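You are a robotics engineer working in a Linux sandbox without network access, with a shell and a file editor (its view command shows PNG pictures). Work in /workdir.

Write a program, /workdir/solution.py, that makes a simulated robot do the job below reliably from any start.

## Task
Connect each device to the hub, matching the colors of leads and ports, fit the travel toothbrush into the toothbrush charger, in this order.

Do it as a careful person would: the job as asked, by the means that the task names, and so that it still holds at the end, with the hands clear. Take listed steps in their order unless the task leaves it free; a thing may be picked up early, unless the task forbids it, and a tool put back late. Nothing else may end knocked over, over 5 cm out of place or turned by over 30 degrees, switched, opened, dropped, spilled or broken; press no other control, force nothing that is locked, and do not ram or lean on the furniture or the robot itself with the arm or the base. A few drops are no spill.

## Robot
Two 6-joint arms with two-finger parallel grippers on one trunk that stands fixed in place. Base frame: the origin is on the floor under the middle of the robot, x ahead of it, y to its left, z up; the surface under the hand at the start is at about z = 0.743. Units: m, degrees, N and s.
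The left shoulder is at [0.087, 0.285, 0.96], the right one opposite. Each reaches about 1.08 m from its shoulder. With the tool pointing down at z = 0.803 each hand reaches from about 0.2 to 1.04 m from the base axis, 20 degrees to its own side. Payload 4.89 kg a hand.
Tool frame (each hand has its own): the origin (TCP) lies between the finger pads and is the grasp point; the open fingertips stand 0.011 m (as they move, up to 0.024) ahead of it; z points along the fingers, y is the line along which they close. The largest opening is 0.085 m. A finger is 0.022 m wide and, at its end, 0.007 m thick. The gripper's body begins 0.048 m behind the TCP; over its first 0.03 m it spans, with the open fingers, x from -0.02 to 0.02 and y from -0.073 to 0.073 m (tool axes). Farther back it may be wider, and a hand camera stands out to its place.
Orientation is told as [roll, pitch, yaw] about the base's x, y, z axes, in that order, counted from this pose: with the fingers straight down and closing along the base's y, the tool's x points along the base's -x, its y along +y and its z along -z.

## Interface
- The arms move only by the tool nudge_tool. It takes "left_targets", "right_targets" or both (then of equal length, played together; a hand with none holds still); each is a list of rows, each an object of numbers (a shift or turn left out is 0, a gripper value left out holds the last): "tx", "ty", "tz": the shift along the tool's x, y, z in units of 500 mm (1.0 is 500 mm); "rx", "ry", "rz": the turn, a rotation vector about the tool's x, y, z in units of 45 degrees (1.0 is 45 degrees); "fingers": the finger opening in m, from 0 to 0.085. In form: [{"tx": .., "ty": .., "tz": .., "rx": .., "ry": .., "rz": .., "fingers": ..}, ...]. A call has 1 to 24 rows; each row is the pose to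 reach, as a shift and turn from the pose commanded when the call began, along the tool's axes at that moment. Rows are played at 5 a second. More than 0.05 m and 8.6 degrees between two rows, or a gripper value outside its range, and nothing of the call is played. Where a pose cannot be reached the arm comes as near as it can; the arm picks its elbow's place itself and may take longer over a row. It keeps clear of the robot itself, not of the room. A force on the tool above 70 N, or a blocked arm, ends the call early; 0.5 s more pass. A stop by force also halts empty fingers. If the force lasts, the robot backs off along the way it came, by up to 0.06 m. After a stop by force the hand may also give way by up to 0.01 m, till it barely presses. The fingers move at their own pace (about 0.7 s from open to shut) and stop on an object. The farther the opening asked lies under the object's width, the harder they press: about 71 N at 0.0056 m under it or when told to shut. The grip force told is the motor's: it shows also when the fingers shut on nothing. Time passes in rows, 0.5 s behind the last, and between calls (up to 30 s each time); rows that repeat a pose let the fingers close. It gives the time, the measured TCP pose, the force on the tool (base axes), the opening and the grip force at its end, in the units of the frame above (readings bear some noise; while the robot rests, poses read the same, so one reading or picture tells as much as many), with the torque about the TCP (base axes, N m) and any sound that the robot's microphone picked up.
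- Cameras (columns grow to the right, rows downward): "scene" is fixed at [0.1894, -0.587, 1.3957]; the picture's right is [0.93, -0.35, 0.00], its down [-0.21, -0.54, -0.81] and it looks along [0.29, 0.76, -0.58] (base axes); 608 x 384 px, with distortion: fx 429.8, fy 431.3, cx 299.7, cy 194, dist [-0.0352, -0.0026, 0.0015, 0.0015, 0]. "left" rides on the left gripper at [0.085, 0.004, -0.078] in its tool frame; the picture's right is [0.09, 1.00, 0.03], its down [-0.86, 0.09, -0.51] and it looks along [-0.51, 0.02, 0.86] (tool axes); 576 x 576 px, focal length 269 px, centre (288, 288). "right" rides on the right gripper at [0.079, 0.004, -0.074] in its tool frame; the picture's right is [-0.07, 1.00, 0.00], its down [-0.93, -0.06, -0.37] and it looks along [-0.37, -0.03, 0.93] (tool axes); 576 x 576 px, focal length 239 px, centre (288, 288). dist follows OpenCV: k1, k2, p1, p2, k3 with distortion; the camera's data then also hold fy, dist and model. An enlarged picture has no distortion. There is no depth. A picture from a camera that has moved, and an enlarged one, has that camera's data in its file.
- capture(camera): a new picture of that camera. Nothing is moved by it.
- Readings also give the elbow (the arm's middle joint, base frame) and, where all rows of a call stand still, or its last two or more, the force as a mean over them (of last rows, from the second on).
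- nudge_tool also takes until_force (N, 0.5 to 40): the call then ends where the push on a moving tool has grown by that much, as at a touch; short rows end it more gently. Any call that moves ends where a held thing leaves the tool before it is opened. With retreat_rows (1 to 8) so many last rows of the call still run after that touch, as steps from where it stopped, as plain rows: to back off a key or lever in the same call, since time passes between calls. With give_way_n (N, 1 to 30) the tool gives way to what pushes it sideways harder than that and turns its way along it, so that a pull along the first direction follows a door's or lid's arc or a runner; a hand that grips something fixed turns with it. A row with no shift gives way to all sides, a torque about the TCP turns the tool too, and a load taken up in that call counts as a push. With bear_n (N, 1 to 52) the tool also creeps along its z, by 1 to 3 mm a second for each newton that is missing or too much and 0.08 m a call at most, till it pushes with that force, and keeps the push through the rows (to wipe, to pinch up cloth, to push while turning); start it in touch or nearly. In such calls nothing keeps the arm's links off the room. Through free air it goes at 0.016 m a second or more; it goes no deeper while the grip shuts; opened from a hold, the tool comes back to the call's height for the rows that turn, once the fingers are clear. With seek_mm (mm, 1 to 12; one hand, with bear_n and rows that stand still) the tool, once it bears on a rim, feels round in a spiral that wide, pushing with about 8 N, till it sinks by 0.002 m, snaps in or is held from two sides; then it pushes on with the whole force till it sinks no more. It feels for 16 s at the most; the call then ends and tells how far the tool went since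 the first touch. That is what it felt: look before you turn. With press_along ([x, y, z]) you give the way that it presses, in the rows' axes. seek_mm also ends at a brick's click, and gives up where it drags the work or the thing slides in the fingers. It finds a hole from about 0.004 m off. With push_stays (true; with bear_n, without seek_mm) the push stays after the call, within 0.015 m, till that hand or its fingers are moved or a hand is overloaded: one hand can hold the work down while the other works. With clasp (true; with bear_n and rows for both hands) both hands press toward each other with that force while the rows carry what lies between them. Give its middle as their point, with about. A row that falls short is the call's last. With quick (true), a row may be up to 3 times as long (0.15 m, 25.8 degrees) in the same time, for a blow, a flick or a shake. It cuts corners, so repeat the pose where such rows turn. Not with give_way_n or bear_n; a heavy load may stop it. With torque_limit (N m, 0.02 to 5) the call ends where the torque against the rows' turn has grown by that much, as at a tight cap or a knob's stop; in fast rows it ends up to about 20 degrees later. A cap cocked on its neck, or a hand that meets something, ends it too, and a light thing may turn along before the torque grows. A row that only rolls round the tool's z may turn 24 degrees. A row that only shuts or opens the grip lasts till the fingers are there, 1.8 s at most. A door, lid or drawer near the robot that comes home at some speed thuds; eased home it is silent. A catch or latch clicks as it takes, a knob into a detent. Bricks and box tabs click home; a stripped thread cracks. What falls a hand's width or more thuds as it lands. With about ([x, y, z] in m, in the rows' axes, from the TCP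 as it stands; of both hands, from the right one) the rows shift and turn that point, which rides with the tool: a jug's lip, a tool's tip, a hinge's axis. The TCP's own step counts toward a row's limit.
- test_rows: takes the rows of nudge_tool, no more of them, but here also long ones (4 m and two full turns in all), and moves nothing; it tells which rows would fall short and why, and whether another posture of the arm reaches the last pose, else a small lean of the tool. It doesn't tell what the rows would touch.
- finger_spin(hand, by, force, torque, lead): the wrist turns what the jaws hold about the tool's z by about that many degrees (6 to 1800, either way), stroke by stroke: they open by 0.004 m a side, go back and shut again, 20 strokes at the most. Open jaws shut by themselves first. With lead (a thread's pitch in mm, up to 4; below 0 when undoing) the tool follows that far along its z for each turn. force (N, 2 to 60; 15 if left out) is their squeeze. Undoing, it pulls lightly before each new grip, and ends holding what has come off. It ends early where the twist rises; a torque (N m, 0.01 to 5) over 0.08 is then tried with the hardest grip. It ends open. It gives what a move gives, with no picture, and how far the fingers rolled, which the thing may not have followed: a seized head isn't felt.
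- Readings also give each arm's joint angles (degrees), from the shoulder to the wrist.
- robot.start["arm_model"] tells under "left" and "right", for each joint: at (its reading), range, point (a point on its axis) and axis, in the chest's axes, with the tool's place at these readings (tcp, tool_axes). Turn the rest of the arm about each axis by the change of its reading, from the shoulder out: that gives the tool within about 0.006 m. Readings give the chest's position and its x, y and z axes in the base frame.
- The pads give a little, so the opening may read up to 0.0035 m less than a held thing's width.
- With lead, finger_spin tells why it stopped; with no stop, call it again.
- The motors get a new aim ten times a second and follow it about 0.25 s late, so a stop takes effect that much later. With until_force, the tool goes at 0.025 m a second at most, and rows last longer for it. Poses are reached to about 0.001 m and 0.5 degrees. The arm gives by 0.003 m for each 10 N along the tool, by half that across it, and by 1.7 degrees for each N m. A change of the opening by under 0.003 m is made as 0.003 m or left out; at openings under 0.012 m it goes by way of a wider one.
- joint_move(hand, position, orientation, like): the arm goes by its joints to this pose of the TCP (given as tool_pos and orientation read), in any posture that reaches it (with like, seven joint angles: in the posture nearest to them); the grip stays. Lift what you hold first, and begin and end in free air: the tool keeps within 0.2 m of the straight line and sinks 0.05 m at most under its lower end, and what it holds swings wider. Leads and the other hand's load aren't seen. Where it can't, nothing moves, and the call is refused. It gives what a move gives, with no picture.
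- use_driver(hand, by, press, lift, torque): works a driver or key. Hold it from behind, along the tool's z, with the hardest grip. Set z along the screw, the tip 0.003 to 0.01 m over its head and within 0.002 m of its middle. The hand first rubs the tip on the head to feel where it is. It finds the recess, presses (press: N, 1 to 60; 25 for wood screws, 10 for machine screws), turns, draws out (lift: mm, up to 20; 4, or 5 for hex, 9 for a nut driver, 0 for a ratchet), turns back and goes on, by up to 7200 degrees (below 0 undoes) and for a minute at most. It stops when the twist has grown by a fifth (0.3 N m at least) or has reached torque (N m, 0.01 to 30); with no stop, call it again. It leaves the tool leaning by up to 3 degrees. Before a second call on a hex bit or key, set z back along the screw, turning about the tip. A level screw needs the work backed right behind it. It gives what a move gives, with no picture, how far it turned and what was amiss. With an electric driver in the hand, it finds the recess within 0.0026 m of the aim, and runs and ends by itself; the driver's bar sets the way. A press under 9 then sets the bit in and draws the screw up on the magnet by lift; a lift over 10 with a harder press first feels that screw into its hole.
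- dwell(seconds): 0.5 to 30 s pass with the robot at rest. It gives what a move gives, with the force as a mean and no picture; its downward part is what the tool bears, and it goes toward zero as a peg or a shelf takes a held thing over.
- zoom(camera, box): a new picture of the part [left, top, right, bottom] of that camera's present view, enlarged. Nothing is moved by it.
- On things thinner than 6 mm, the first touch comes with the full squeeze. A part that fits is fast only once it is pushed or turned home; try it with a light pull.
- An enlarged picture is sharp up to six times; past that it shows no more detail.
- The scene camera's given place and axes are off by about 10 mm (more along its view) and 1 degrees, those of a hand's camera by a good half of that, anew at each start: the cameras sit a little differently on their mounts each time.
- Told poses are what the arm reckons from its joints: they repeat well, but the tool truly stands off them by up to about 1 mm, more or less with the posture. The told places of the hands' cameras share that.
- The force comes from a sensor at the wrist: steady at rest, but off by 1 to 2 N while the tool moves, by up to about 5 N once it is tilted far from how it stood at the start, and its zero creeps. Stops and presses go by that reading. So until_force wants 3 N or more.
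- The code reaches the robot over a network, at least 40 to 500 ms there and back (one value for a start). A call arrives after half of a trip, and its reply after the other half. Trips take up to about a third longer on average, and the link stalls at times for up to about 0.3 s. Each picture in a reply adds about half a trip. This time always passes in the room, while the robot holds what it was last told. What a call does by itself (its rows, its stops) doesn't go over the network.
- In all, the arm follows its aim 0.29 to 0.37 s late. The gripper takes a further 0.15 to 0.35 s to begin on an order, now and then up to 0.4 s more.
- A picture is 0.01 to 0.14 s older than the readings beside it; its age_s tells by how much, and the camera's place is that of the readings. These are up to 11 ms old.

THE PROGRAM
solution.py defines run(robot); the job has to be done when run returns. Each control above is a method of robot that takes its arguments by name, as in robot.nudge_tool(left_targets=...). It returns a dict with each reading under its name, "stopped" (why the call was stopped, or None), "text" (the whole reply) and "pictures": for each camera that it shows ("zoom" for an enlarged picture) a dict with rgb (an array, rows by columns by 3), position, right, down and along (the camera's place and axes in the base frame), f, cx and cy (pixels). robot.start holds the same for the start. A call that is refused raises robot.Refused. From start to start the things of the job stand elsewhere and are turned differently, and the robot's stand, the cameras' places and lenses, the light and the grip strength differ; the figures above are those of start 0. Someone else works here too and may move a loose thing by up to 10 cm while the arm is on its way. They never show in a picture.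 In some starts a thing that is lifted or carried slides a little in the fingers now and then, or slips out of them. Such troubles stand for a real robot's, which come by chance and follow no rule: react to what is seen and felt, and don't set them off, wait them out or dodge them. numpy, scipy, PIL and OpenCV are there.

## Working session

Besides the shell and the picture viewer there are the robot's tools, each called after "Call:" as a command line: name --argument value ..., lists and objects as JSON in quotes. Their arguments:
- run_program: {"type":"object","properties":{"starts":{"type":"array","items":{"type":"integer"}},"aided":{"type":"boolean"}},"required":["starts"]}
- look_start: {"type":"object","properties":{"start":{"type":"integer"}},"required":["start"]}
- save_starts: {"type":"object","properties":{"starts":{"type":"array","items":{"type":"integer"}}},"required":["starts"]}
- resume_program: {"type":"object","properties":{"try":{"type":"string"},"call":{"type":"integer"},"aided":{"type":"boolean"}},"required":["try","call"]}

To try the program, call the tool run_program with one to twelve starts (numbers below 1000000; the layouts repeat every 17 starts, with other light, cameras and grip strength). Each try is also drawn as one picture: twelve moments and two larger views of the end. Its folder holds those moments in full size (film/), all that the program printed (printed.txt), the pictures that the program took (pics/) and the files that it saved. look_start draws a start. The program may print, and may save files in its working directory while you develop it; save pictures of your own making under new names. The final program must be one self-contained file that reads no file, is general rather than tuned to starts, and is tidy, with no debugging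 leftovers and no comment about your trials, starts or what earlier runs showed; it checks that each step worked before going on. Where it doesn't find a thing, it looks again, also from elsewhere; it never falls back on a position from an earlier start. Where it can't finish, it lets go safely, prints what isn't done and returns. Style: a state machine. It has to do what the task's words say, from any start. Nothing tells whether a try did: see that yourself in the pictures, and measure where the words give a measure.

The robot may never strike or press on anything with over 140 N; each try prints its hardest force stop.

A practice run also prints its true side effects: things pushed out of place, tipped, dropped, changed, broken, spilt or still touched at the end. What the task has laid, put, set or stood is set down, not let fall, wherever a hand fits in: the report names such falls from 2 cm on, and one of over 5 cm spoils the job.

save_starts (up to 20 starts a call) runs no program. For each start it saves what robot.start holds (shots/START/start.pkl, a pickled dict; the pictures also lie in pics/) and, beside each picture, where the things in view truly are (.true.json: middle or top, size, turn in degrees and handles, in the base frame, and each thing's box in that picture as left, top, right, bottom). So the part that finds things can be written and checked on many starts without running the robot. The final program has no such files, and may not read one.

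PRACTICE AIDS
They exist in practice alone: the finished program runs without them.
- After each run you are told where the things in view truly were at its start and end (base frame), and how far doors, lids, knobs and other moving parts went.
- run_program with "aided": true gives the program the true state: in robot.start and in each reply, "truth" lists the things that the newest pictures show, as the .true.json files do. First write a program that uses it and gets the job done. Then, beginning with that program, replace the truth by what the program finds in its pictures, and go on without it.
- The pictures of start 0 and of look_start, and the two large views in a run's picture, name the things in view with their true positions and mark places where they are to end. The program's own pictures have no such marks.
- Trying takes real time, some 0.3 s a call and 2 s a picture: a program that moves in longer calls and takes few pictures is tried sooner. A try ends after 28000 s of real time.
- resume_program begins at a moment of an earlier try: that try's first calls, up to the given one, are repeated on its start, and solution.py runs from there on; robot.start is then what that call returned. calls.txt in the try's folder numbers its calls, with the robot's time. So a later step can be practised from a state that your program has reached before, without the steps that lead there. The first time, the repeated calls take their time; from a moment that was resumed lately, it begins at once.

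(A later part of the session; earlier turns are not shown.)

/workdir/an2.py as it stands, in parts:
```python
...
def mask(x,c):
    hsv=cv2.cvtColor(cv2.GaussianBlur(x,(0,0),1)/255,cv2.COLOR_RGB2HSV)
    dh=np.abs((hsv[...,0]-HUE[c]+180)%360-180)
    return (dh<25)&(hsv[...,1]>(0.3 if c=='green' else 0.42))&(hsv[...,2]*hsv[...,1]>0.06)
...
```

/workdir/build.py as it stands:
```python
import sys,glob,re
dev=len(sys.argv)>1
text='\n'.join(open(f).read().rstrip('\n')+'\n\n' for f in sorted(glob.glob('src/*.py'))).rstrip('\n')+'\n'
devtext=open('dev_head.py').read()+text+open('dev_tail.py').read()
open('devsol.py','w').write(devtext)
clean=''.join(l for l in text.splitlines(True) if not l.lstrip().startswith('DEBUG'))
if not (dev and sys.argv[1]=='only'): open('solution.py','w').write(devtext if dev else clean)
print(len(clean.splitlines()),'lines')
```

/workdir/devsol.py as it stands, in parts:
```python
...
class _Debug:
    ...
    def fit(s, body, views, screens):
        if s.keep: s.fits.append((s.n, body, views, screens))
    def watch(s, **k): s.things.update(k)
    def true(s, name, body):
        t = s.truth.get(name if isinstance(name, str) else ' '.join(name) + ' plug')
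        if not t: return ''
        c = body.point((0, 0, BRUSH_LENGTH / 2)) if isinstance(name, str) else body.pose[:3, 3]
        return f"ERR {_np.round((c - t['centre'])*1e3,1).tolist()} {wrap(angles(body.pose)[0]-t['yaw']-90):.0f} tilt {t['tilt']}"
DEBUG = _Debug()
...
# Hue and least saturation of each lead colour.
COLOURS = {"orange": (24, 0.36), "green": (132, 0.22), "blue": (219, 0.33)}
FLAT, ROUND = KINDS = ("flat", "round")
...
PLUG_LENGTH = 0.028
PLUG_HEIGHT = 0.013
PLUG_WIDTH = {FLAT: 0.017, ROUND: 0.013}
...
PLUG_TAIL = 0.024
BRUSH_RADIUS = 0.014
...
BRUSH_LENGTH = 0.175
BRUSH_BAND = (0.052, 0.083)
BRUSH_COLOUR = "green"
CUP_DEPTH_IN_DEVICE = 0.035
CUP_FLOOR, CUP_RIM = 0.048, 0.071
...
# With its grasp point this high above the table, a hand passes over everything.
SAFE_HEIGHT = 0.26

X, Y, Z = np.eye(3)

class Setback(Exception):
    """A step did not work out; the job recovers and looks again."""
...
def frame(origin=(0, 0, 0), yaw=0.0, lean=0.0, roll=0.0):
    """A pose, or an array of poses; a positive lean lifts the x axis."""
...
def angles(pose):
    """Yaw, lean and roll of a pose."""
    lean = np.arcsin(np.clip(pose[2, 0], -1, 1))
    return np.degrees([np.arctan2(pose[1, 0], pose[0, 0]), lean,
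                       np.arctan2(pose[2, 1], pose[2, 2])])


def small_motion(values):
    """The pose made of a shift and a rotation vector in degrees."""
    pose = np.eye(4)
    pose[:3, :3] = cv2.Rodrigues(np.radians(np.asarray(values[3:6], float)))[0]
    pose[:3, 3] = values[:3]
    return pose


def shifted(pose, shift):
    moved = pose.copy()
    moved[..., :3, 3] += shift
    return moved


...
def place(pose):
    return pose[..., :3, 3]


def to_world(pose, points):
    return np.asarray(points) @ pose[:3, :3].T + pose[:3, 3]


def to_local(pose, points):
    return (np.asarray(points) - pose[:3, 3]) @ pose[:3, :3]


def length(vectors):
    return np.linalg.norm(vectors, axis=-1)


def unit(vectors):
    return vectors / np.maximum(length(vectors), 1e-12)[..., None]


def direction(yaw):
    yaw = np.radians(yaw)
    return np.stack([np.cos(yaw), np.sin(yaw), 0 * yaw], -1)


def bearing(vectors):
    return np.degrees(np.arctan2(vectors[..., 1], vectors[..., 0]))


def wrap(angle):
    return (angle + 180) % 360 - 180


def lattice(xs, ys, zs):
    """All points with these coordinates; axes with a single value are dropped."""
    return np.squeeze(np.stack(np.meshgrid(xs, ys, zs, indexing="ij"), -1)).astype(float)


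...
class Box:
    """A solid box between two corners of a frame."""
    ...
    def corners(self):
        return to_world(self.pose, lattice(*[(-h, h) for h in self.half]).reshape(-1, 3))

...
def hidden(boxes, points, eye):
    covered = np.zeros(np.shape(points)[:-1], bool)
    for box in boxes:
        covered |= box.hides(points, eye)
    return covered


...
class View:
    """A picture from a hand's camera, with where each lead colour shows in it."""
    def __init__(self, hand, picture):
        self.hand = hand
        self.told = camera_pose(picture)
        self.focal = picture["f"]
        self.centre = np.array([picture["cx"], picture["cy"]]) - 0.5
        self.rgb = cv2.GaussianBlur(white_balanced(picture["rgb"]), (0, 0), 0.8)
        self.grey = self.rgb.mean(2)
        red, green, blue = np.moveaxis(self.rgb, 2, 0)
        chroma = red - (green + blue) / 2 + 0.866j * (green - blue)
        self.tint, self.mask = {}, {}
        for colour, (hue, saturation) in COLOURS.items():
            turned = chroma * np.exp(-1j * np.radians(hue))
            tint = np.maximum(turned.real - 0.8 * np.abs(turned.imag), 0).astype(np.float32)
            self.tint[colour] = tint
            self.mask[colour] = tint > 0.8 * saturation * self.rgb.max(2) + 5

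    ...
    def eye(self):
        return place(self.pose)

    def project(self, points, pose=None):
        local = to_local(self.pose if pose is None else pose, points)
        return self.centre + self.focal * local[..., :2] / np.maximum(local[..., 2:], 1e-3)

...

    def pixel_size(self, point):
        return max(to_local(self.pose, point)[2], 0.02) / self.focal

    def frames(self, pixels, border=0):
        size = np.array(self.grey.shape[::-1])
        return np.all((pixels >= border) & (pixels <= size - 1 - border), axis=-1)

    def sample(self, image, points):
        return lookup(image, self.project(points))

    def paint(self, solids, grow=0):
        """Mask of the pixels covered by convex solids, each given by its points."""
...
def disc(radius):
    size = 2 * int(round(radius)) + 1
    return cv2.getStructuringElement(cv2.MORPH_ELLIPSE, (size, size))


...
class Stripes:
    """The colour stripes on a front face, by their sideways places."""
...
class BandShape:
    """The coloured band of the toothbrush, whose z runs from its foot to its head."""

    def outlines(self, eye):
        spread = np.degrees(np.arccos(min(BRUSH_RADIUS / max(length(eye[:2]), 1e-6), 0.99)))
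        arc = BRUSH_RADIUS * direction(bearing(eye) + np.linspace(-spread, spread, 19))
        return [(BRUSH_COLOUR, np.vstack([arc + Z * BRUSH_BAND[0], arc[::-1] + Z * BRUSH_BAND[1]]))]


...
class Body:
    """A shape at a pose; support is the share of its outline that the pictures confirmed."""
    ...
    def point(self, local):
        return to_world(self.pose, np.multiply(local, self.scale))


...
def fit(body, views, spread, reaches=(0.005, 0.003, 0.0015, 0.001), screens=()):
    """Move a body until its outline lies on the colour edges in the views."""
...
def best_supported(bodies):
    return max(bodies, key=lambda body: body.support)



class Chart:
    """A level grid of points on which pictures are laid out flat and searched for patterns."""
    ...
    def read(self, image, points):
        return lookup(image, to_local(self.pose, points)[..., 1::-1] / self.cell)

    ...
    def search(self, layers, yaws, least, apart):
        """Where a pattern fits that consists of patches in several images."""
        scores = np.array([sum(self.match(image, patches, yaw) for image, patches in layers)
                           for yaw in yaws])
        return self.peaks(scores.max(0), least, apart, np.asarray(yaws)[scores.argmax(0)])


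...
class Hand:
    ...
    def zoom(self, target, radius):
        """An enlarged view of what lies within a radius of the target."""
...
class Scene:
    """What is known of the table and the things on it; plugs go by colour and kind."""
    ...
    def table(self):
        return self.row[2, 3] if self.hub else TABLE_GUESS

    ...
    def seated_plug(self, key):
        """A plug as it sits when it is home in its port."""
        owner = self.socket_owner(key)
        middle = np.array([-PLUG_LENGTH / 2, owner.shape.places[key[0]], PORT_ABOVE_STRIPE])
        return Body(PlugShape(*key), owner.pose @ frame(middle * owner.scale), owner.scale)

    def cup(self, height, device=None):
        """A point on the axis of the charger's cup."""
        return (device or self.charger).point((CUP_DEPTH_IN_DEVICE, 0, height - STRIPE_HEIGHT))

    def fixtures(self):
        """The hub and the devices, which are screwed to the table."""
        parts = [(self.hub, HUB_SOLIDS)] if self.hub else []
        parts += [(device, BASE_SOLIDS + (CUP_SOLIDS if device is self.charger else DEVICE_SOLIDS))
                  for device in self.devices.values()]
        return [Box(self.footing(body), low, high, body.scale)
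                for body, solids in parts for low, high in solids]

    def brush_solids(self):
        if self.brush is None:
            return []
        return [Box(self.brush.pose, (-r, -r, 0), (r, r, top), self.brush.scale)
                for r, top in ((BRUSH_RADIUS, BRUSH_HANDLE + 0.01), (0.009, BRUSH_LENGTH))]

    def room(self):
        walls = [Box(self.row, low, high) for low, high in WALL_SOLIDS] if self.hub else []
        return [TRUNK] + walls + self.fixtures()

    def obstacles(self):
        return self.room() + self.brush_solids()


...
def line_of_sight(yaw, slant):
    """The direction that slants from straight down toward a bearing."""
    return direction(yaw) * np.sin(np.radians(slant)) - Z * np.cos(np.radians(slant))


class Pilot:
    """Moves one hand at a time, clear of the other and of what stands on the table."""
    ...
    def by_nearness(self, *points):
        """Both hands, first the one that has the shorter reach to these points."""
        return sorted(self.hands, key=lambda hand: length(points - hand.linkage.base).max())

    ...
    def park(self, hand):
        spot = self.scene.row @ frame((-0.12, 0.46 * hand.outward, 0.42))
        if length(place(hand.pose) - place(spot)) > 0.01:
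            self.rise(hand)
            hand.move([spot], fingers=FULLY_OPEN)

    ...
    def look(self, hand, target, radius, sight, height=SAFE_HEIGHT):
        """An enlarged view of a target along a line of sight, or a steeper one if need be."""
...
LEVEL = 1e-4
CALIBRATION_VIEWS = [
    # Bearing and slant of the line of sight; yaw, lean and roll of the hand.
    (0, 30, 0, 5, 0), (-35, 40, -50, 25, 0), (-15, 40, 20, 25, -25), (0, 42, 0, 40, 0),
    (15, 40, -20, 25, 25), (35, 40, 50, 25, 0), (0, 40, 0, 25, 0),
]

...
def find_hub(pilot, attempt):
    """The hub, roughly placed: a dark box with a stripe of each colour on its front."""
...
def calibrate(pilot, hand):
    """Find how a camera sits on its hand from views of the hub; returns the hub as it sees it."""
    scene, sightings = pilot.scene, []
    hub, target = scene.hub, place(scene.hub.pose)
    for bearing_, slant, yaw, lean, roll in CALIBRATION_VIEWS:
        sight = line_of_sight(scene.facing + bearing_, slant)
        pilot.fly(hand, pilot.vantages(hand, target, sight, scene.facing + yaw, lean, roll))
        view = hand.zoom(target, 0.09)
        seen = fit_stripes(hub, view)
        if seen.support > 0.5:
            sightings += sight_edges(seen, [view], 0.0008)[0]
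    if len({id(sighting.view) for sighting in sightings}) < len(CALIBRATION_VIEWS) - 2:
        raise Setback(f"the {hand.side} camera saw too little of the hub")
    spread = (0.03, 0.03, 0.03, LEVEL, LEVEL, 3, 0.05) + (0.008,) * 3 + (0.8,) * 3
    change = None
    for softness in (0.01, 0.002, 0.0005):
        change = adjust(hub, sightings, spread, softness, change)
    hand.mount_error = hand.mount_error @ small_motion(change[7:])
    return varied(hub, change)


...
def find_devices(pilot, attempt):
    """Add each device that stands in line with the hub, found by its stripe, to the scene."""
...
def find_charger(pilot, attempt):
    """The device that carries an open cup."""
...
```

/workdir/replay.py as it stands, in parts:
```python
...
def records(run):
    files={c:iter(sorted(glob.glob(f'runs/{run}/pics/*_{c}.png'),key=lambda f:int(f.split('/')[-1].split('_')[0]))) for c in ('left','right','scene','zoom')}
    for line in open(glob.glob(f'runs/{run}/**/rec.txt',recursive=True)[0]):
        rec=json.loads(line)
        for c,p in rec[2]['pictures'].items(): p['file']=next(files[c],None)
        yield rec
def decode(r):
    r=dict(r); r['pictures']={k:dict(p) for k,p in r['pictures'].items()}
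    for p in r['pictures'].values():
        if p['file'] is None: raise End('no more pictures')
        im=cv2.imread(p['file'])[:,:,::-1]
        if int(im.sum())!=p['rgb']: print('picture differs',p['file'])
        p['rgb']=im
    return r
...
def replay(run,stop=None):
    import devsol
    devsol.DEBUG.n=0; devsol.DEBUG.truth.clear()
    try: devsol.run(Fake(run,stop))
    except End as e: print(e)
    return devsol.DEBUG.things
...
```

View /workdir/v/t.png

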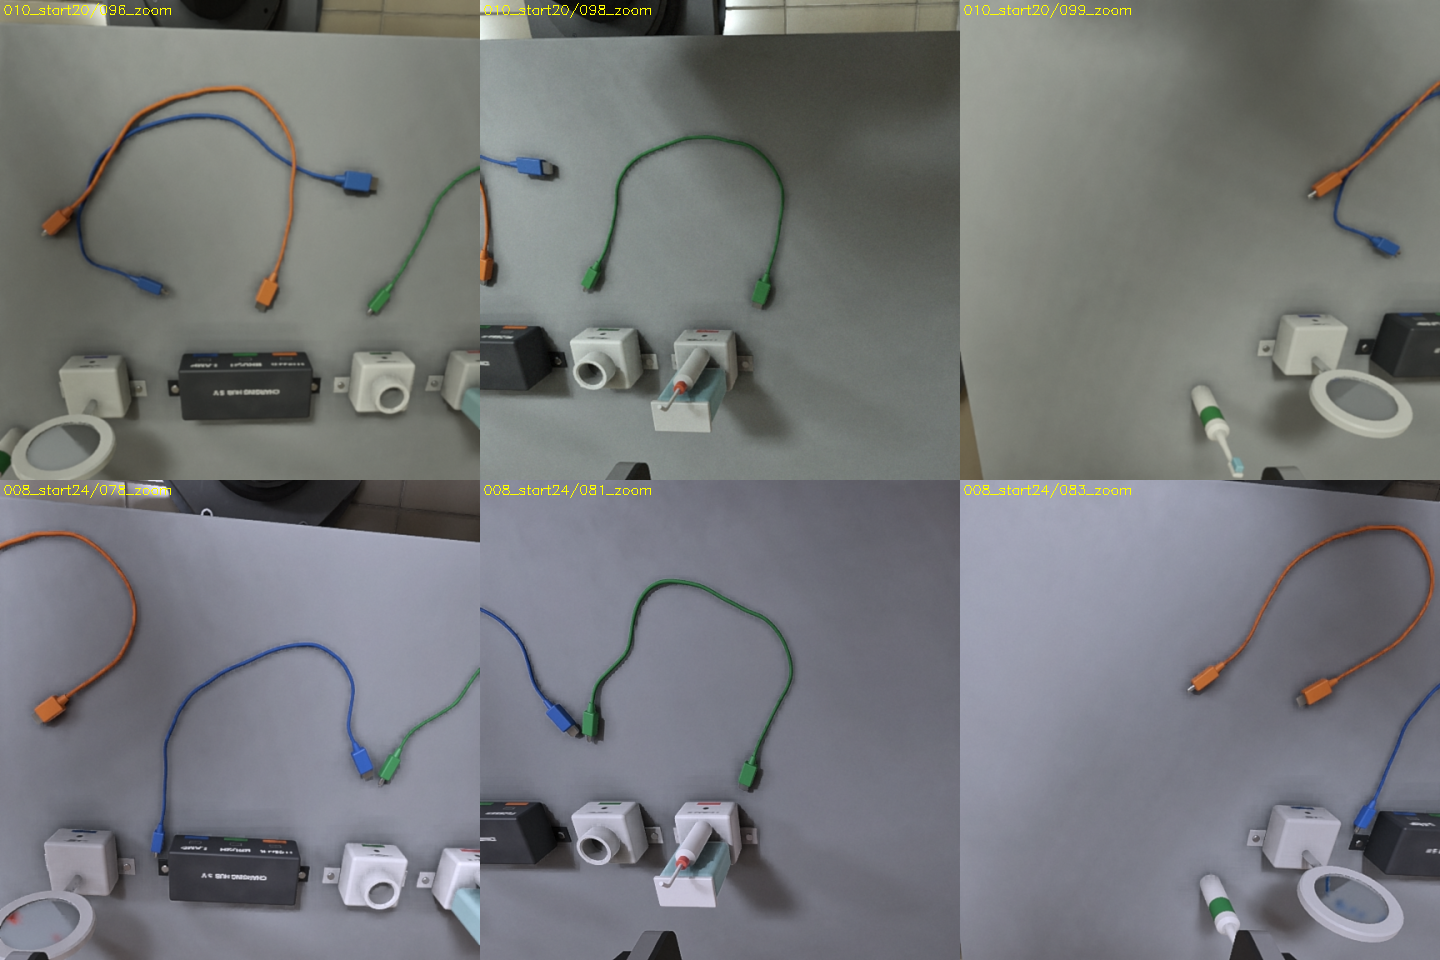

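```bash
cd /workdir && python3 - <<'EOF'
def sub(f,a,b,n=1):
    s=open(f).read(); assert s.count(a)>=1,(f,a); open(f,'w').write(s.replace(a,b))
sub('src/2_vision.py',"""            turned = chroma * np.exp(-1j * np.radians(hue))
            tint = np.maximum(turned.real - 0.8 * np.abs(turned.imag), 0).astype(np.float32)
""","""            off_hue = np.abs(wrap(np.angle(chroma, deg=True) - hue))
            tint = (np.abs(chroma) * np.clip((48 - off_hue) / 24, 0, 1)).astype(np.float32)
""")
sub('src/2_vision.py',"tint > 0.8 * saturation * self.rgb.max(2) + 5","tint > saturation * self.rgb.max(2) + 4")
sub('src/1_base.py','{"orange": (24, 0.36), "green": (132, 0.22), "blue": (219, 0.33)}','{"orange": (23, 0.33), "green": (132, 0.2), "blue": (219, 0.3)}')
sub('src/1_base.py',"BRUSH_BAND = (0.052, 0.083)\n","BAND_HEIGHT, BAND_LENGTH = 0.0675, 0.031\n")
sub('src/2_vision.py',"""whose z runs from its foot to its head.""","""whose z points from its foot to its head.""")
sub('src/2_vision.py',"""        return [(BRUSH_COLOUR, np.vstack([arc + Z * BRUSH_BAND[0], arc[::-1] + Z * BRUSH_BAND[1]]))]""",
"""        half = Z * BAND_LENGTH / 2
        return [(BRUSH_COLOUR, np.vstack([arc - half, arc[::-1] + half]))]""")
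sub('src/4_scene.py',"""        return [Box(self.brush.pose, (-r, -r, 0), (r, r, top), self.brush.scale)
""","""        return [Box(self.brush.pose, (-r, -r, -BAND_HEIGHT), (r, r, top - BAND_HEIGHT),
                    self.brush.scale)
""")
sub('src/5_find.py',"""    (0, 30, 0, 5, 0), (-35, 40, -50, 25, 0), (-15, 40, 20, 25, -25), (0, 42, 0, 40, 0),
    (15, 40, -20, 25, 25), (35, 40, 50, 25, 0), (0, 40, 0, 25, 0),
""","""    (-35, 40, -70, 25, 0), (15, 40, -35, 25, 20), (35, 42, 0, 15, 0), (10, 40, 10, 25, 22),
    (0, 40, 0, 42, 0), (0, 30, 0, 5, 0), (-10, 40, -10, 25, -22), (-35, 42, 0, 15, 0),
    (-15, 40, 35, 25, -20), (35, 40, 70, 25, 0),
""")
sub('src/5_find.py',"len(CALIBRATION_VIEWS) - 2","len(CALIBRATION_VIEWS) - 3")
sub('src/2_vision.py',"""    def pixel_size(self, point):""","""    def on_level(self, pixels, height):
        \"\"\"Where the rays through pixels reach a height.\"\"\"
        rays = self.rays(pixels)
        return self.eye + rays * (height - self.eye[2]) / rays[..., 2:]

    def pixel_size(self, point):""")
EOF
cat > ed.py <<'EOF'
def sub(f,a,b):
    f=f if '/' in f or f.endswith('.py') else __import__('glob').glob(f'src/{f}_*.py')[0]
    s=open(f).read(); assert s.count(a)==1,(f,s.count(a),a); open(f,'w').write(s.replace(a,b))
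def between(f,a,z,b):
    f=f if '/' in f or f.endswith('.py') else __import__('glob').glob(f'src/{f}_*.py')[0]
    s=open(f).read(); assert s.count(a)==1,(f,s.count(a),a); i=s.index(a); j=s.index(z,i+len(a)) if z else len(s); open(f,'w').write(s[:i]+b+s[j:])
EOF
cat > src/6_survey.py <<'EOF'
# ------------------------------------------------------------------- finding the loose things

CORD_STEP = 0.008
CORD_LENGTHS = (0.30, 0.46)
PLUG_PATCHES = [((-0.011, 0.011), (-0.005, 0.005), 1), ((-0.027, -0.016), (-0.002, 0.002), 0.3),
                ((0.019, 0.026), (-0.006, 0.006), -0.3), ((-0.011, 0.011), (0.014, 0.019), -0.25),
                ((-0.011, 0.011), (-0.019, -0.014), -0.25)]
SEARCH_STATIONS = [(0.06, -0.33), (-0.14, -0.3), (-0.12, 0), (0.2, 0), (0.2, -0.4),
                   (0.15, 0.35), (-0.12, 0.35)]


def opened(mask, radius):
    return cv2.morphologyEx(mask.astype(np.uint8), cv2.MORPH_OPEN, disc(radius)) > 0


def overhead_views(pilot, attempt):
    """Pictures of the table's middle and both its sides."""
    scene = pilot.scene
    inner = min(pilot.hands, key=lambda hand: abs(to_local(scene.row, place(hand.pose))[1]))
    sight = line_of_sight(scene.facing + (0, 50, -50)[attempt % 3], 30 if attempt else 3)
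    views = [pilot.look(inner, to_world(scene.row, (-0.14, 0, 0)), 0.28, sight, SURVEY_HEIGHT)]
    for hand in pilot.hands:
        pilot.park(hand)
    return views + [hand.zoom(to_world(scene.row, (-0.11, 0.33 * hand.outward, 0)), 0.29)
                    for hand in pilot.hands]


def colour_maps(chart, views, screens):
    """For each colour, where it shows on a chart, taken from the steepest unblocked view."""
    steepness = []
    for view in views:
        free = ~view.paint([box.corners() for box in screens], grow=1)
        steepness.append(unit(view.eye - chart.points)[..., 2] * view.sample(free, chart.points))
    best, seen = np.argmax(steepness, 0), np.max(steepness, 0) > 0.3
    maps = {}
    for colour in COLOURS:
        image = seen * np.choose(best, [view.sample(view.mask[colour], chart.points)
                                        for view in views])
        maps[colour] = image * ~opened(image > 0.5, 0.018 / chart.cell)
    return maps


def views_of(point, views, screens):
    return [view for view in views if view.frames(view.project(point), 15)
            and not hidden(screens, point, view.eye)]


def locate_plugs(scene, colour, chart, image, views):
    """The loose plugs of a lead, told apart by how well the outline of each kind fits."""
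    keys = [key for key in scene.loose if key[0] == colour]
    screens = scene.fixtures() + scene.brush_solids()
    spread = (0.004, 0.004, 0.001, 1, 2, 8, 0.005)
    options = []
    for match in chart.search([(image, PLUG_PATCHES)], np.arange(0, 360, 12), 0.5, 0.016)[:4]:
        showing = views_of(place(match.pose), views, screens)
        options.append({key: best_supported([
            fit(replace(scene.seated_plug(key), pose=match.pose @ frame(yaw=yaw)), showing,
                spread, (0.004, 0.002), screens) for yaw in (0, 180)]) for key in keys})
        DEBUG('   cand', colour, match.score, to_local(scene.row, place(match.pose))[:2], {k[1]: b.support for k, b in options[-1].items()})
    choices = [{key: option[key] for key, option in zip(keys, picked)
                if option and option[key].support > 0.3}
               for picked in itertools.permutations(options + [None] * len(keys), len(keys))]
    return max(choices, key=lambda choice: sum(plug.support for plug in choice.values()))


def trace_cord(chart, image, first, last):
    """The smooth line through a colour map from the tail of one plug to that of the other."""
    start, end = (plug.point(-X * PLUG_TAIL) * (1, 1, 0) for plug in (first, last))
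    turns = np.linspace(-36, 36, 13)
    paths, yaws, scores = start[None, None], angles(first.pose)[:1] + 180, np.zeros(1)
    best, best_score = None, -np.inf
    for step in range(1, int(CORD_LENGTHS[1] / CORD_STEP)):
        parents = np.repeat(np.arange(len(paths)), len(turns))
        yaws = (yaws[:, None] + turns).ravel()
        tips = paths[parents, -1] + CORD_STEP * direction(yaws)
        fresh = length(paths[parents] - tips[:, None]).min(1) > 0.6 * CORD_STEP
        scores = (scores[:, None] - (turns / 50) ** 2).ravel() + fresh * chart.read(image, tips)
        order = np.argsort(-scores)
        states = np.c_[tips[:, :2] / 0.003, wrap(yaws) / 12].round()[order]
        keep = order[np.sort(np.unique(states, axis=0, return_index=True)[1])[:500]]
        paths = np.hstack([paths[parents[keep]], tips[keep, None]])
        yaws, scores = yaws[keep], scores[keep]
        finish = (scores - 0.4 * step - length(paths[:, -1] - end) / 0.004
                  - np.abs(wrap(yaws - angles(last.pose)[0])) / 20)
        if step * CORD_STEP > CORD_LENGTHS[0] and finish.max() > best_score:
            best, best_score = paths[finish.argmax()], finish.max()
    return np.vstack([best[:-1], end])


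def still_shows(body, colour, views, screens):
    """False if a view that should show a coloured body shows nothing of it there."""
    points = body.point(lattice(*[np.linspace(-0.005, 0.005, 5)] * 3))
    shares = [view.sample(view.mask[colour], points).mean()
              for view in views_of(place(body.pose), views, screens)]
    return not shares or max(shares) > 0.25


def survey_leads(scene, views):
    """Bring the places of the plugs and the runs of the cords up to date."""
    scene.seated = {key for key in scene.seated
                    if still_shows(scene.seated_plug(key), key[0], views, scene.obstacles())}
    scene.plugs = {key: scene.seated_plug(key) for key in scene.seated}
    chart = Chart(scene.row @ frame(Z * PLUG_HEIGHT / 2), (-0.42, 0.18), (-0.62, 0.62), 0.0015)
    screens = scene.fixtures() + scene.brush_solids() + scene.plug_solids(scene.seated)
    scene.cords = {}
    for colour, image in colour_maps(chart, views, screens).items():
        if any(key[0] == colour for key in scene.loose):
            scene.plugs.update(locate_plugs(scene, colour, chart, image, views))
        if all((colour, kind) in scene.plugs for kind in KINDS):
            nearness = 1 / (1 + (ndimage.distance_transform_edt(image < 0.4) / 2) ** 2)
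            ends = [scene.plugs[colour, kind] for kind in KINDS]
            scene.cords[colour] = trace_cord(chart, nearness, *ends)


def band_guesses(scene, view):
    """Poses of the toothbrush, standing or lying, that would explain a blob of its colour."""
    scale, screens = scene.charger.scale, scene.fixtures()
    size = view.pixel_size(view.on_level(np.array(view.grey.shape) / 2, scene.table))
    blobs = opened(view.mask[BRUSH_COLOUR], 0.004 / size).astype(np.uint8)
    guesses = []
    for pixel in cv2.connectedComponentsWithStats(blobs)[3][1:8]:
        standing = frame(view.on_level(pixel, scene.table + BAND_HEIGHT * scale))
        standing = shifted(standing, BRUSH_RADIUS * direction(bearing(place(standing) - view.eye)))
        top = view.on_level(pixel, scene.table + 1.6 * BRUSH_RADIUS * scale)
        lying = frame(top - 0.6 * Z * BRUSH_RADIUS * scale, np.arange(0, 180, 20), -90)
        guesses += [fit_brush(Body(BandShape(), pose, scale), [view], screens)
                    for pose in (standing, *lying)]
    return sorted(guesses, key=lambda body: -body.support)


def upright(brush):
    return brush.pose[2, 2] > 0.9


def fit_brush(guess, views, screens):
    if upright(guess):
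        spread = (0.006, 0.006, 0.0005, 0.3, 0.3, LEVEL, 0.005)
    else:
        spread = (0.002, 0.006, 0.006, 12, 3, LEVEL, 0.005)
    return fit(guess, views, spread, (0.008, 0.004, 0.002, 0.001), screens)


def sights_around(scene, target, slant, screens):
    """Up to three lines of sight to a target, unblocked and well apart."""
    yaws = []
    for yaw in scene.facing + np.array([-70, 0, 70, -40, 40, -110, 110, 180, -145, 145]):
        around = target + lattice(*[(-0.008, 0.008)] * 2, 0.004)
        blocked = hidden(screens, around, target - 0.3 * line_of_sight(yaw, slant)).any()
        if not blocked and all(abs(wrap(yaw - other)) > 35 for other in yaws):
            yaws.append(yaw)
    return [line_of_sight(yaw, slant) for yaw in sorted(yaws[:3])]


def measure_brush(pilot, hand, guess):
    scene, target = pilot.scene, place(guess.pose)
    views = [pilot.look(hand, target, 0.05, sight)
             for sight in sights_around(scene, target, 35, scene.fixtures())]
    return fit_brush(guess, views, scene.fixtures())


def find_brush(pilot, attempt):
    """The toothbrush, sought first where it was last seen and then all over the table."""
    scene = pilot.scene
    stations = [to_world(scene.row, (*spot, BAND_HEIGHT)) for spot in SEARCH_STATIONS]
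    if scene.brush:
        stations.insert(0, place(scene.brush.pose))
    sight = line_of_sight(scene.facing + (0, 50, -50)[attempt % 3], 25)
    for station in stations:
        view = pilot.look(pilot.by_nearness(station)[0], station, 0.2, sight, SURVEY_HEIGHT)
        for guess in band_guesses(scene, view)[:3]:
            DEBUG('   brush guess', guess)
            if guess.support > 0.45:
                brush = measure_brush(pilot, pilot.by_nearness(place(guess.pose))[0], guess)
                DEBUG('   brush', brush)
                if brush.support > 0.5:
                    return brush
    raise Setback("the toothbrush is not in sight")

EOF
python3 - <<'EOF'
from ed import *
sub('1',"SAFE_HEIGHT = 0.26\n","SAFE_HEIGHT = 0.26\nSURVEY_HEIGHT = 0.42\n")
sub('4',"frame((-0.12, 0.46 * hand.outward, 0.42))","frame((-0.1, 0.46 * hand.outward, SURVEY_HEIGHT))")
sub('4',"    def room(self):","""    def plug_solids(self, keys):
        halves = {kind: np.array([PLUG_LENGTH, width, PLUG_HEIGHT]) / 2
                  for kind, width in PLUG_WIDTH.items()}
        return [Box(plug.pose, -halves[key[1]], halves[key[1]], plug.scale)
                for key, plug in self.plugs.items() if key in keys]

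    def room(self):""")
sub('dev_head.py',"BRUSH_LENGTH / 2))","BRUSH_LENGTH / 2 - BAND_HEIGHT))")
EOF
cat > src/9_job.py <<'EOF'
def run(robot):
    scene = Scene()
    pilot = Pilot(robot, scene)
    DEBUG.watch(scene=scene, pilot=pilot)
    scene.hub = find_hub(pilot, 0)
    first, second = pilot.hands
    scene.hub = calibrate(pilot, first)
    other = calibrate(pilot, second)
    second.bias = place(scene.hub.pose) - place(other.pose)
    DEBUG('hub', scene.hub, 'bias', second.bias * 1e3)
    find_devices(pilot, 0)
    for c, d in scene.devices.items():
        DEBUG('device', c, d, to_local(scene.row, place(d.pose)) * 1e3)
    scene.charger = find_charger(pilot, 0)
    DEBUG('cup', (scene.cup(CUP_FLOOR) - DEBUG.truth['toothbrush charger']['top']) * 1e3)
    scene.brush = find_brush(pilot, 0)
    DEBUG('brush', DEBUG.true('travel toothbrush', scene.brush), 'table', (scene.table - DEBUG.truth['travel toothbrush']['foot_top_z'][0]) * 1e3)
    views = overhead_views(pilot, 0)
    DEBUG.watch(views=views)
    survey_leads(scene, views)
    for key, plug in scene.plugs.items():
        DEBUG('plug', key, plug.support, DEBUG.true(key, plug))
    DEBUG('cords', {c: length(np.diff(l, axis=0)).sum() for c, l in scene.cords.items()})
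EOF
python3 build.py dev; cat > t3.py <<'EOF'
import replay,types,time
from devsol import *
recs=list(replay.records('010_start20'))
class R: start=replay.decode(recs[0][2])
sc=Scene(); p=Pilot(R,sc); L,Rt=p.hands
L.mount_error=small_motion([3.51e-3,-2.89e-3,-8.37e-3,.81,.34,.61]); Rt.mount_error=small_motion([-6.32e-3,1.4e-3,9.49e-3,.36,.74,.59]); Rt.bias=np.array([-1.6,-.4,.7])/1e3
sc.hub=Body(Stripes(dict(orange=.05,green=0,blue=-.05)),frame((.5541,.0662,.7414),2.5),1.0)
sc.devices={c:Body(Stripes({c:0}),sc.hub.pose@frame((.0015,y,0)),.96) for c,y in dict(blue=-.185,green=.175,orange=.305).items()}; sc.charger=sc.devices['green']
z=[replay.decode(r[2])['pictures']['zoom'] for r in recs if r[0]=='zoom'][-3:]
for r in recs:
    for t in r[2].get('truth') or []: DEBUG.truth[t['name']]=t
vs=[View(h,q) for h,q in zip((Rt,L,Rt),z)]
t=time.time(); g=band_guesses(sc,vs[2]); DEBUG(g[:3],time.time()-t); sc.brush=g[0]; DEBUG(DEBUG.true('travel toothbrush',g[0]))
DEBUG(band_guesses(sc,vs[1])[:3])
t=time.time(); survey_leads(sc,vs); print(time.time()-t)
for key, plug in sc.plugs.items(): DEBUG('plug', key, plug.support, DEBUG.true(key, plug))
DEBUG('cords', {c: length(np.diff(l, axis=0)).sum() for c, l in sc.cords.items()})
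print(sights_around(sc,place(g[0].pose),35,sc.fixtures()))
EOF
python3 t3.py
```

```text
1194 lines
[0 0s] (<[689.8, -238.3, 795.6] ylr [0.0, 0.1, -0.0] sc 0.955 sup 0.49> <[708.6, -227.8, 743.1] ylr [131.9, -86.0, 8.1] sc 0.956 sup 0.34> <[708.7, -227.7, 743.0] ylr [121.6, -86.1, -1.6] sc 0.956 sup 0.34>) 0.1199
[0 0s] ERR [0.8, -0.3, -0.3] 7 tilt 0
[0 0s] (<[489.2, 446.6, 744.5] ylr [77.0, -88.8, 3.0] sc 0.960 sup 0.41> <[482.6, 445.4, 743.7] ylr [132.8, -80.1, 7.2] sc 0.958 sup 0.35> <[484.4, 445.4, 744.0] ylr [-18.4, -85.1, 178.4] sc 0.959 sup 0.35>)
[0 0s]    cand orange 1.299 [-0.075, 0.025] {flat: 0.9609, round: 0.6012}
[0 0s]    cand orange 1.288 [-0.1515, -0.2015] {flat: 0.3898, round: 0.9273}
[0 0s]    cand orange 1.159 [-0.09, 0.031] {flat: 0.3853, round: 0.3671}
[0 0s]    cand orange 1.078 [-0.1605, -0.188] {flat: 0.2527, round: 0.3975}
[0 0s]    cand green 1.298 [-0.048, 0.373] {flat: 0.9083, round: 0.5284}
[0 0s]    cand green 1.287 [-0.0675, 0.163] {flat: 0.4122, round: 0.8085}
[0 0s]    cand green 1.131 [-0.063, 0.3805] {flat: 0.3784, round: 0.373}
[0 0s]    cand green 1.068 [-0.081, 0.1735] {flat: 0.162, round: 0.3794}
[0 0s]    cand blue 1.3 [-0.195, 0.124] {flat: 0.5312, round: 0.3823}
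[0 0s]    cand blue 1.267 [-0.084, -0.11] {flat: 0.4, round: 0.8227}
[0 0s]    cand blue 1.128 [-0.1965, 0.1075] {flat: 0.3616, round: 0.2935}
[0 0s]    cand blue 1.004 [-0.093, -0.1235] {flat: 0.1836, round: 0.3475}
5.024049520492554
[0 0s] plug (orange flat) 0.9609 ERR [-0.7, -1.1, -0.0] 1 tilt 90
[0 0s] plug (orange round) 0.9273 ERR [-1.0, -1.1, 1.2] -1 tilt 88
[0 0s] plug (green flat) 0.9083 ERR [1.3, -2.3, -0.1] 1 tilt 90
[0 0s] plug (green round) 0.8085 ERR [-1.1, -1.3, 0.5] 0 tilt 90
[0 0s] plug (blue flat) 0.5312 ERR [-0.7, -1.3, 1.6] -1 tilt 90
[0 0s] plug (blue round) 0.8227 ERR [-1.9, -1.7, 0.9] 1 tilt 90
[0 0s] cords {orange: 0.4221, green: 0.4265, blue: 0.4208}
[array([ 0.2194982 , -0.52991553, -0.81915204]), array([ 0.57303052,  0.02501905, -0.81915204]), array([ 0.17247776,  0.54702957, -0.81915204])]
```

```bash
cd /workdir && python3 - <<'EOF'
from ed import *
sub('6',"""    return [view for view in views if view.frames(view.project(point), 15)
            and not hidden(screens, point, view.eye)]
""","""    \"\"\"The views that show a point, the nearest first.\"\"\"
    showing = [view for view in views if view.frames(view.project(point), 20)
               and not hidden(screens, point, view.eye)]
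    return sorted(showing, key=lambda view: length(view.eye - point))
""")
sub('6',"showing = views_of(place(match.pose), views, screens)\n","showing = views_of(place(match.pose), views, screens)[:1]\n")
sub('6',"0.5, 0.016)[:4]","0.55, 0.024)[:4]")
sub('6',"guess.support > 0.45","guess.support > 0.3")
sub('6',"brush.support > 0.5","brush.support > 0.3")
EOF
python3 build.py dev
```

```text
1196 lines
```

Call:
run_program --starts '[34,35,39,41,44,46]' --aided true

```text
start 34: the program ran to its end; ended at 139 s after 89 calls; force stops 0; side effects: none; picture: runs/011_start34/film.png
truly, at the start (base frame, m): green lead middle [0.366, 0.258, 0.746]; green flat plug middle [0.373, 0.449, 0.749], turned -25.0 degrees; green round plug middle [0.493, 0.234, 0.749], turned -34.0 degrees; orange lead middle [0.485, -0.158, 0.746]; orange flat plug middle [0.604, -0.067, 0.749], turned -70.0 degrees; orange round plug middle [0.598, -0.236, 0.749], turned -91.0 degrees; blue lead middle [0.469, 0.196, 0.746]; blue flat plug middle [0.578, 0.286, 0.749], turned -92.0 degrees; blue round plug middle [0.591, 0.108, 0.749], turned -113.0 degrees; travel toothbrush middle [0.618, -0.187, 0.825], turned -69.0 degrees; toothbrush charger top [0.641, 0.259, 0.788], turned -86.0 degrees
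truly, at the end (base frame, m): green lead middle [0.366, 0.258, 0.746]; green flat plug middle [0.373, 0.449, 0.749], turned -25.0 degrees; green round plug middle [0.493, 0.234, 0.749], turned -34.0 degrees; orange lead middle [0.485, -0.158, 0.746]; orange flat plug middle [0.604, -0.067, 0.749], turned -70.0 degrees; orange round plug middle [0.598, -0.236, 0.749], turned -91.0 degrees; blue lead middle [0.469, 0.196, 0.746]; blue flat plug middle [0.578, 0.286, 0.749], turned -92.0 degrees; blue round plug middle [0.591, 0.108, 0.749], turned -113.0 degrees; travel toothbrush middle [0.618, -0.187, 0.825], turned -69.0 degrees; toothbrush charger top [0.641, 0.259, 0.788], turned -86.0 degrees

start 35: the program ran to its end; ended at 130 s after 85 calls; force stops 0; side effects: none; picture: runs/011_start35/film.png
truly, at the start (base frame, m): green lead middle [0.329, 0.255, 0.735]; green flat plug middle [0.397, 0.356, 0.739], turned -67.0 degrees; green round plug middle [0.477, 0.23, 0.74], turned -85.0 degrees; orange lead middle [0.295, -0.272, 0.735]; orange flat plug middle [0.352, -0.129, 0.739], turned -43.0 degrees; orange round plug middle [0.442, -0.354, 0.74], turned -68.0 degrees; blue lead middle [0.359, -0.004, 0.735]; blue flat plug middle [0.287, 0.157, 0.739], turned -12.0 degrees; blue round plug middle [0.504, 0.044, 0.74], turned -14.0 degrees; travel toothbrush middle [0.562, -0.226, 0.821], turned -62.0 degrees; toothbrush charger top [0.583, 0.187, 0.782], turned -89.0 degrees
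truly, at the end (base frame, m): green lead middle [0.329, 0.255, 0.735]; green flat plug middle [0.397, 0.356, 0.739], turned -67.0 degrees; green round plug middle [0.477, 0.23, 0.74], turned -85.0 degrees; orange lead middle [0.295, -0.272, 0.735]; orange flat plug middle [0.352, -0.129, 0.739], turned -43.0 degrees; orange round plug middle [0.442, -0.354, 0.74], turned -68.0 degrees; blue lead middle [0.359, -0.004, 0.735]; blue flat plug middle [0.287, 0.157, 0.739], turned -12.0 degrees; blue round plug middle [0.504, 0.044, 0.74], turned -14.0 degrees; travel toothbrush middle [0.562, -0.226, 0.821], turned -62.0 degrees; toothbrush charger top [0.583, 0.187, 0.782], turned -89.0 degrees

start 39: the program ran to its end; ended at 144 s after 86 calls; force stops 0; side effects: none; picture: runs/011_start39/film.png
truly, at the start (base frame, m): green lead middle [0.367, 0.184, 0.741]; green flat plug middle [0.501, 0.327, 0.748], turned -63.0 degrees; green round plug middle [0.438, 0.08, 0.748], turned -55.0 degrees; orange lead middle [0.534, -0.224, 0.744]; orange flat plug middle [0.582, -0.086, 0.748], turned -58.0 degrees; orange round plug middle [0.698, -0.268, 0.748], turned -82.0 degrees; blue lead middle [0.509, 0.176, 0.744]; blue flat plug middle [0.616, 0.205, 0.748], turned -96.0 degrees; blue round plug middle [0.621, 0.058, 0.748], turned -109.0 degrees; travel toothbrush middle [0.612, -0.36, 0.827], turned -86.0 degrees; toothbrush charger top [0.708, 0.167, 0.788], turned -96.0 degrees
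truly, at the end (base frame, m): green lead middle [0.367, 0.184, 0.741]; green flat plug middle [0.501, 0.327, 0.748], turned -63.0 degrees; green round plug middle [0.438, 0.08, 0.748], turned -55.0 degrees; orange lead middle [0.534, -0.224, 0.744]; orange flat plug middle [0.582, -0.086, 0.748], turned -58.0 degrees; orange round plug middle [0.698, -0.268, 0.748], turned -82.0 degrees; blue lead middle [0.509, 0.176, 0.744]; blue flat plug middle [0.616, 0.205, 0.748], turned -96.0 degrees; blue round plug middle [0.621, 0.058, 0.748], turned -109.0 degrees; travel toothbrush middle [0.612, -0.36, 0.827], turned -86.0 degrees; toothbrush charger top [0.708, 0.167, 0.788], turned -96.0 degrees

start 41: the program ran to its end; ended at 137 s after 85 calls; force stops 0; side effects: none; picture: runs/011_start41/film.png
truly, at the start (base frame, m): green lead middle [0.516, 0.254, 0.735]; green flat plug middle [0.651, 0.276, 0.739], turned -122.0 degrees; green round plug middle [0.57, 0.102, 0.739], turned -117.0 degrees; orange lead middle [0.396, -0.258, 0.735]; orange flat plug middle [0.49, -0.273, 0.739], turned -151.0 degrees; orange round plug middle [0.47, -0.401, 0.739], turned -139.0 degrees; blue lead middle [0.501, -0.064, 0.735]; blue flat plug middle [0.561, 0.069, 0.739], turned -64.0 degrees; blue round plug middle [0.65, -0.181, 0.739], turned -107.0 degrees; travel toothbrush middle [0.744, -0.375, 0.819], turned -100.0 degrees; toothbrush charger top [0.704, 0.087, 0.78], turned -96.0 degrees
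truly, at the end (base frame, m): green lead middle [0.516, 0.254, 0.735]; green flat plug middle [0.651, 0.276, 0.739], turned -122.0 degrees; green round plug middle [0.57, 0.102, 0.739], turned -117.0 degrees; orange lead middle [0.396, -0.258, 0.735]; orange flat plug middle [0.49, -0.273, 0.739], turned -151.0 degrees; orange round plug middle [0.47, -0.401, 0.739], turned -139.0 degrees; blue lead middle [0.501, -0.064, 0.735]; blue flat plug middle [0.561, 0.069, 0.739], turned -64.0 degrees; blue round plug middle [0.65, -0.181, 0.739], turned -107.0 degrees; travel toothbrush middle [0.744, -0.375, 0.819], turned -100.0 degrees; toothbrush charger top [0.704, 0.087, 0.78], turned -96.0 degrees

start 44: the program ran to its end; ended at 137 s after 85 calls; force stops 0; side effects: none; picture: runs/011_start44/film.png
truly, at the start (base frame, m): green lead middle [0.408, 0.143, 0.74]; green flat plug middle [0.484, 0.271, 0.744], turned -88.0 degrees; green round plug middle [0.549, 0.084, 0.744], turned -60.0 degrees; orange lead middle [0.454, -0.31, 0.74]; orange flat plug middle [0.556, -0.211, 0.744], turned -79.0 degrees; orange round plug middle [0.583, -0.346, 0.744], turned -69.0 degrees; blue lead middle [0.432, -0.107, 0.74]; blue flat plug middle [0.511, -0.022, 0.744], turned -83.0 degrees; blue round plug middle [0.573, -0.099, 0.744], turned -58.0 degrees; travel toothbrush middle [0.572, -0.272, 0.824], turned -98.0 degrees; toothbrush charger top [0.668, 0.131, 0.785], turned -94.0 degrees
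truly, at the end (base frame, m): green lead middle [0.408, 0.143, 0.74]; green flat plug middle [0.484, 0.271, 0.744], turned -88.0 degrees; green round plug middle [0.549, 0.084, 0.744], turned -60.0 degrees; orange lead middle [0.454, -0.31, 0.74]; orange flat plug middle [0.556, -0.211, 0.744], turned -79.0 degrees; orange round plug middle [0.583, -0.346, 0.744], turned -69.0 degrees; blue lead middle [0.432, -0.107, 0.74]; blue flat plug middle [0.511, -0.022, 0.744], turned -83.0 degrees; blue round plug middle [0.573, -0.099, 0.744], turned -58.0 degrees; travel toothbrush middle [0.572, -0.272, 0.824], turned -98.0 degrees; toothbrush charger top [0.668, 0.131, 0.785], turned -94.0 degrees

start 46: the program ran to its end; ended at 151 s after 89 calls; force stops 0; side effects: none; picture: runs/011_start46/film.png
truly, at the start (base frame, m): green lead middle [0.411, 0.215, 0.752]; green flat plug middle [0.408, 0.375, 0.755], turned -29.0 degrees; green round plug middle [0.591, 0.183, 0.755], turned -77.0 degrees; orange lead middle [0.577, -0.145, 0.751]; orange flat plug middle [0.641, 0.021, 0.755], turned -48.0 degrees; orange round plug middle [0.714, -0.221, 0.755], turned -78.0 degrees; blue lead middle [0.399, 0.239, 0.751]; blue flat plug middle [0.551, 0.315, 0.755], turned -111.0 degrees; blue round plug middle [0.443, 0.074, 0.755], turned -108.0 degrees; travel toothbrush middle [0.644, -0.069, 0.839], turned -66.0 degrees; toothbrush charger top [0.671, 0.348, 0.798], turned -86.0 degrees
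truly, at the end (base frame, m): green lead middle [0.411, 0.215, 0.752]; green flat plug middle [0.408, 0.375, 0.755], turned -29.0 degrees; green round plug middle [0.591, 0.183, 0.755], turned -77.0 degrees; orange lead middle [0.577, -0.145, 0.751]; orange flat plug middle [0.641, 0.021, 0.755], turned -48.0 degrees; orange round plug middle [0.714, -0.221, 0.755], turned -78.0 degrees; blue lead middle [0.399, 0.239, 0.751]; blue flat plug middle [0.551, 0.315, 0.755], turned -111.0 degrees; blue round plug middle [0.443, 0.074, 0.755], turned -108.0 degrees; travel toothbrush middle [0.644, -0.069, 0.839], turned -66.0 degrees; toothbrush charger top [0.671, 0.348, 0.798], turned -86.0 degrees
```

```bash
cd /workdir; for d in runs/011_*; do echo $d; grep -v -E "cand|rim|device" $d/log.txt | cut -d']' -f2- | cut -c1-150; done
```

```text
runs/011_start34
 hub <[618.9, 83.8, 753.6] ylr [3.7, -0.0, 0.0] sc 0.932 sup 0.97> bias [0.8488, 1.1541, 0.2237]
 cup [-1.54, 1.74, 0.07]
    brush guess <[618.4, -185.4, 805.9] ylr [-0.0, 0.8, 0.4] sc 0.921 sup 0.55>
    brush <[618.4, -185.4, 808.0] ylr [-0.0, 0.9, 0.5] sc 0.939 sup 0.76>
 brush ERR [0.1, 1.4, 1.8] -21 tilt 0 table 0.7687
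 plug (orange flat) 0.729 ERR [1.1, -0.3, 0.7] -4 tilt 90
 plug (orange round) 0.9409 ERR [1.3, 1.8, 0.8] 1 tilt 90
 plug (green flat) 0.8461 ERR [-1.4, 0.8, 0.5] -1 tilt 90
 plug (green round) 0.9163 ERR [0.7, 0.8, 0.7] 1 tilt 90
 plug (blue flat) 0.9034 ERR [0.8, 1.0, 0.3] 1 tilt 90
 plug (blue round) 0.9631 ERR [0.4, 0.4, 1.0] 1 tilt 90
 cords {orange: 0.4274, green: 0.4271, blue: 0.4221}
 cpu 11.92
runs/011_start35
 hub <[553.7, 11.5, 743.5] ylr [1.4, -0.0, 0.0] sc 0.926 sup 0.98> bias [-1.0016, -0.3195, 0.5561]
 cup [-1.2979, 0.0888, -0.6931]
    brush guess <[561.7, -226.0, 800.8] ylr [-0.0, 0.7, 0.5] sc 0.995 sup 0.58>
    brush <[561.0, -226.5, 803.4] ylr [-0.0, 0.8, 0.3] sc 1.015 sup 0.72>
 brush ERR [-1.2, -0.6, 2.7] -28 tilt 0 table 0.7524
 plug (orange flat) 0.8473 ERR [-1.1, -1.2, 1.0] -0 tilt 90
 plug (orange round) 0.969 ERR [-0.5, 0.7, -0.1] 0 tilt 90
 plug (green flat) 0.8159 ERR [0.7, -2.3, 0.6] -3 tilt 90
 plug (green round) 0.9607 ERR [-0.5, 0.3, -0.2] 1 tilt 90
 plug (blue flat) 0.8454 ERR [-1.1, 0.3, 0.4] 0 tilt 90
 plug (blue round) 0.9541 ERR [-0.6, -0.2, -0.1] -2 tilt 90
 cords {orange: 0.4233, green: 0.4284, blue: 0.4241}
 cpu 11.69
runs/011_start39
 hub <[651.8, -2.5, 752.5] ylr [-6.4, -0.0, 0.0] sc 1.037 sup 0.98> bias [0.3006, 0.1888, 0.3403]
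 cup [-0.7949, 0.3089, -0.0846]
    brush guess <[611.9, -359.7, 806.5] ylr [0.0, 1.0, -0.3] sc 0.962 sup 0.53>
    brush <[611.7, -359.1, 808.8] ylr [0.0, 1.0, -0.1] sc 0.981 sup 0.76>
 brush ERR [-0.7, 0.9, 1.4] -4 tilt 0 table 0.6194
 plug (orange flat) 0.9053 ERR [1.4, -0.4, -0.6] -2 tilt 90
 plug (orange round) 0.8946 ERR [0.4, 1.1, -0.4] 2 tilt 90
 plug (green flat) 0.7385 ERR [-0.0, -0.4, -0.5] 0 tilt 90
 plug (green round) 0.9331 ERR [0.2, 0.3, -0.2] 1 tilt 90
 plug (blue flat) 0.9556 ERR [0.6, 0.3, -0.8] 1 tilt 90
 plug (blue round) 0.9711 ERR [0.3, -0.1, -0.2] 1 tilt 90
 cords {orange: 0.4281, green: 0.4223, blue: 0.4292}
 cpu 11.95
runs/011_start41
 hub <[650.8, -83.9, 742.3] ylr [-6.1, -0.0, 0.0] sc 0.973 sup 0.98> bias [0.2034, 0.4259, 0.607]
 cup [-1.44, -0.46, -1.81]
    brush guess <[744.6, -375.4, 797.2] ylr [-0.0, 0.8, 0.1] sc 0.967 sup 0.71>
    brush <[744.0, -375.2, 800.5] ylr [-0.0, 0.7, 0.2] sc 0.988 sup 0.73>
 brush ERR [-0.3, -0.3, 1.3] 10 tilt 0 table 0.1208
 plug (orange flat) 0.9292 ERR [-0.8, -1.6, -0.9] -1 tilt 90
 plug (orange round) 0.963 ERR [-1.3, 0.9, -0.5] 0 tilt 90
 plug (green flat) 0.9047 ERR [-0.4, -0.5, -0.9] 0 tilt 90
 plug (green round) 0.9653 ERR [-0.3, -0.8, -0.6] 1 tilt 90
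 plug (blue flat) 0.8912 ERR [-0.4, -0.0, -1.4] 1 tilt 90
 plug (blue round) 0.873 ERR [-0.6, -1.0, -0.8] -0 tilt 90
 cords {orange: 0.4255, green: 0.429, blue: 0.4235}
 cpu 11.84
runs/011_start44
 hub <[616.6, -40.7, 748.9] ylr [-4.3, -0.0, 0.0] sc 1.068 sup 0.98> bias [-0.3762, -0.7637, 0.5033]
 cup [-1.77, 0.09, -0.83]
    brush guess <[571.8, -272.1, 803.4] ylr [-0.0, 0.6, 0.4] sc 0.974 sup 0.53>
    brush <[571.7, -272.4, 806.2] ylr [-0.0, 0.8, 0.2] sc 0.993 sup 0.73>
 brush ERR [-0.5, -0.5, 2.1] 8 tilt 0 table 0.7155
 plug (orange flat) 0.9419 ERR [0.5, -1.2, -0.3] -0 tilt 90
 plug (orange round) 0.9685 ERR [-0.4, 0.2, -0.1] 1 tilt 90
 plug (green flat) 0.8844 ERR [0.3, -0.6, -0.4] 1 tilt 90
 plug (green round) 0.9493 ERR [-0.5, -0.1, -0.2] 1 tilt 90
 plug (blue flat) 0.9516 ERR [-0.6, -1.0, -0.7] -0 tilt 90
 plug (blue round) 0.8575 ERR [-0.4, -1.6, -0.2] -2 tilt 90
 cords {orange: 0.4277, green: 0.43, blue: 0.4238}
 cpu 12.32
runs/011_start46
 hub <[649.9, 172.1, 758.5] ylr [4.4, -0.0, 0.0] sc 0.978 sup 0.97> bias [-0.2102, 0.4366, 0.2195]
 cup [-0.8055, 1.0232, -1.1111]
    brush guess <[643.9, -68.5, 816.8] ylr [-0.0, 0.7, 0.7] sc 1.017 sup 0.56>
    brush <[643.9, -68.6, 819.8] ylr [-0.0, 0.7, 0.5] sc 1.036 sup 0.73>
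 brush ERR [-0.3, 0.2, 1.5] -24 tilt 0 table 0.2685
 plug (orange flat) 0.8928 ERR [-0.2, -0.2, -0.8] -0 tilt 90
 plug (orange round) 0.9729 ERR [-0.5, 0.5, -0.5] -0 tilt 90
 plug (green flat) 0.8774 ERR [-0.4, 1.4, -1.2] 1 tilt 90
 plug (green round) 0.9718 ERR [-0.6, 0.5, -0.6] 0 tilt 90
 plug (blue flat) 0.9472 ERR [0.1, 0.9, -0.9] 1 tilt 90
 plug (blue round) 0.8421 ERR [-0.3, -0.4, -0.7] -0 tilt 90
 cords {orange: 0.4248, green: 0.4265, blue: 0.4216}
 cpu 12.32
```

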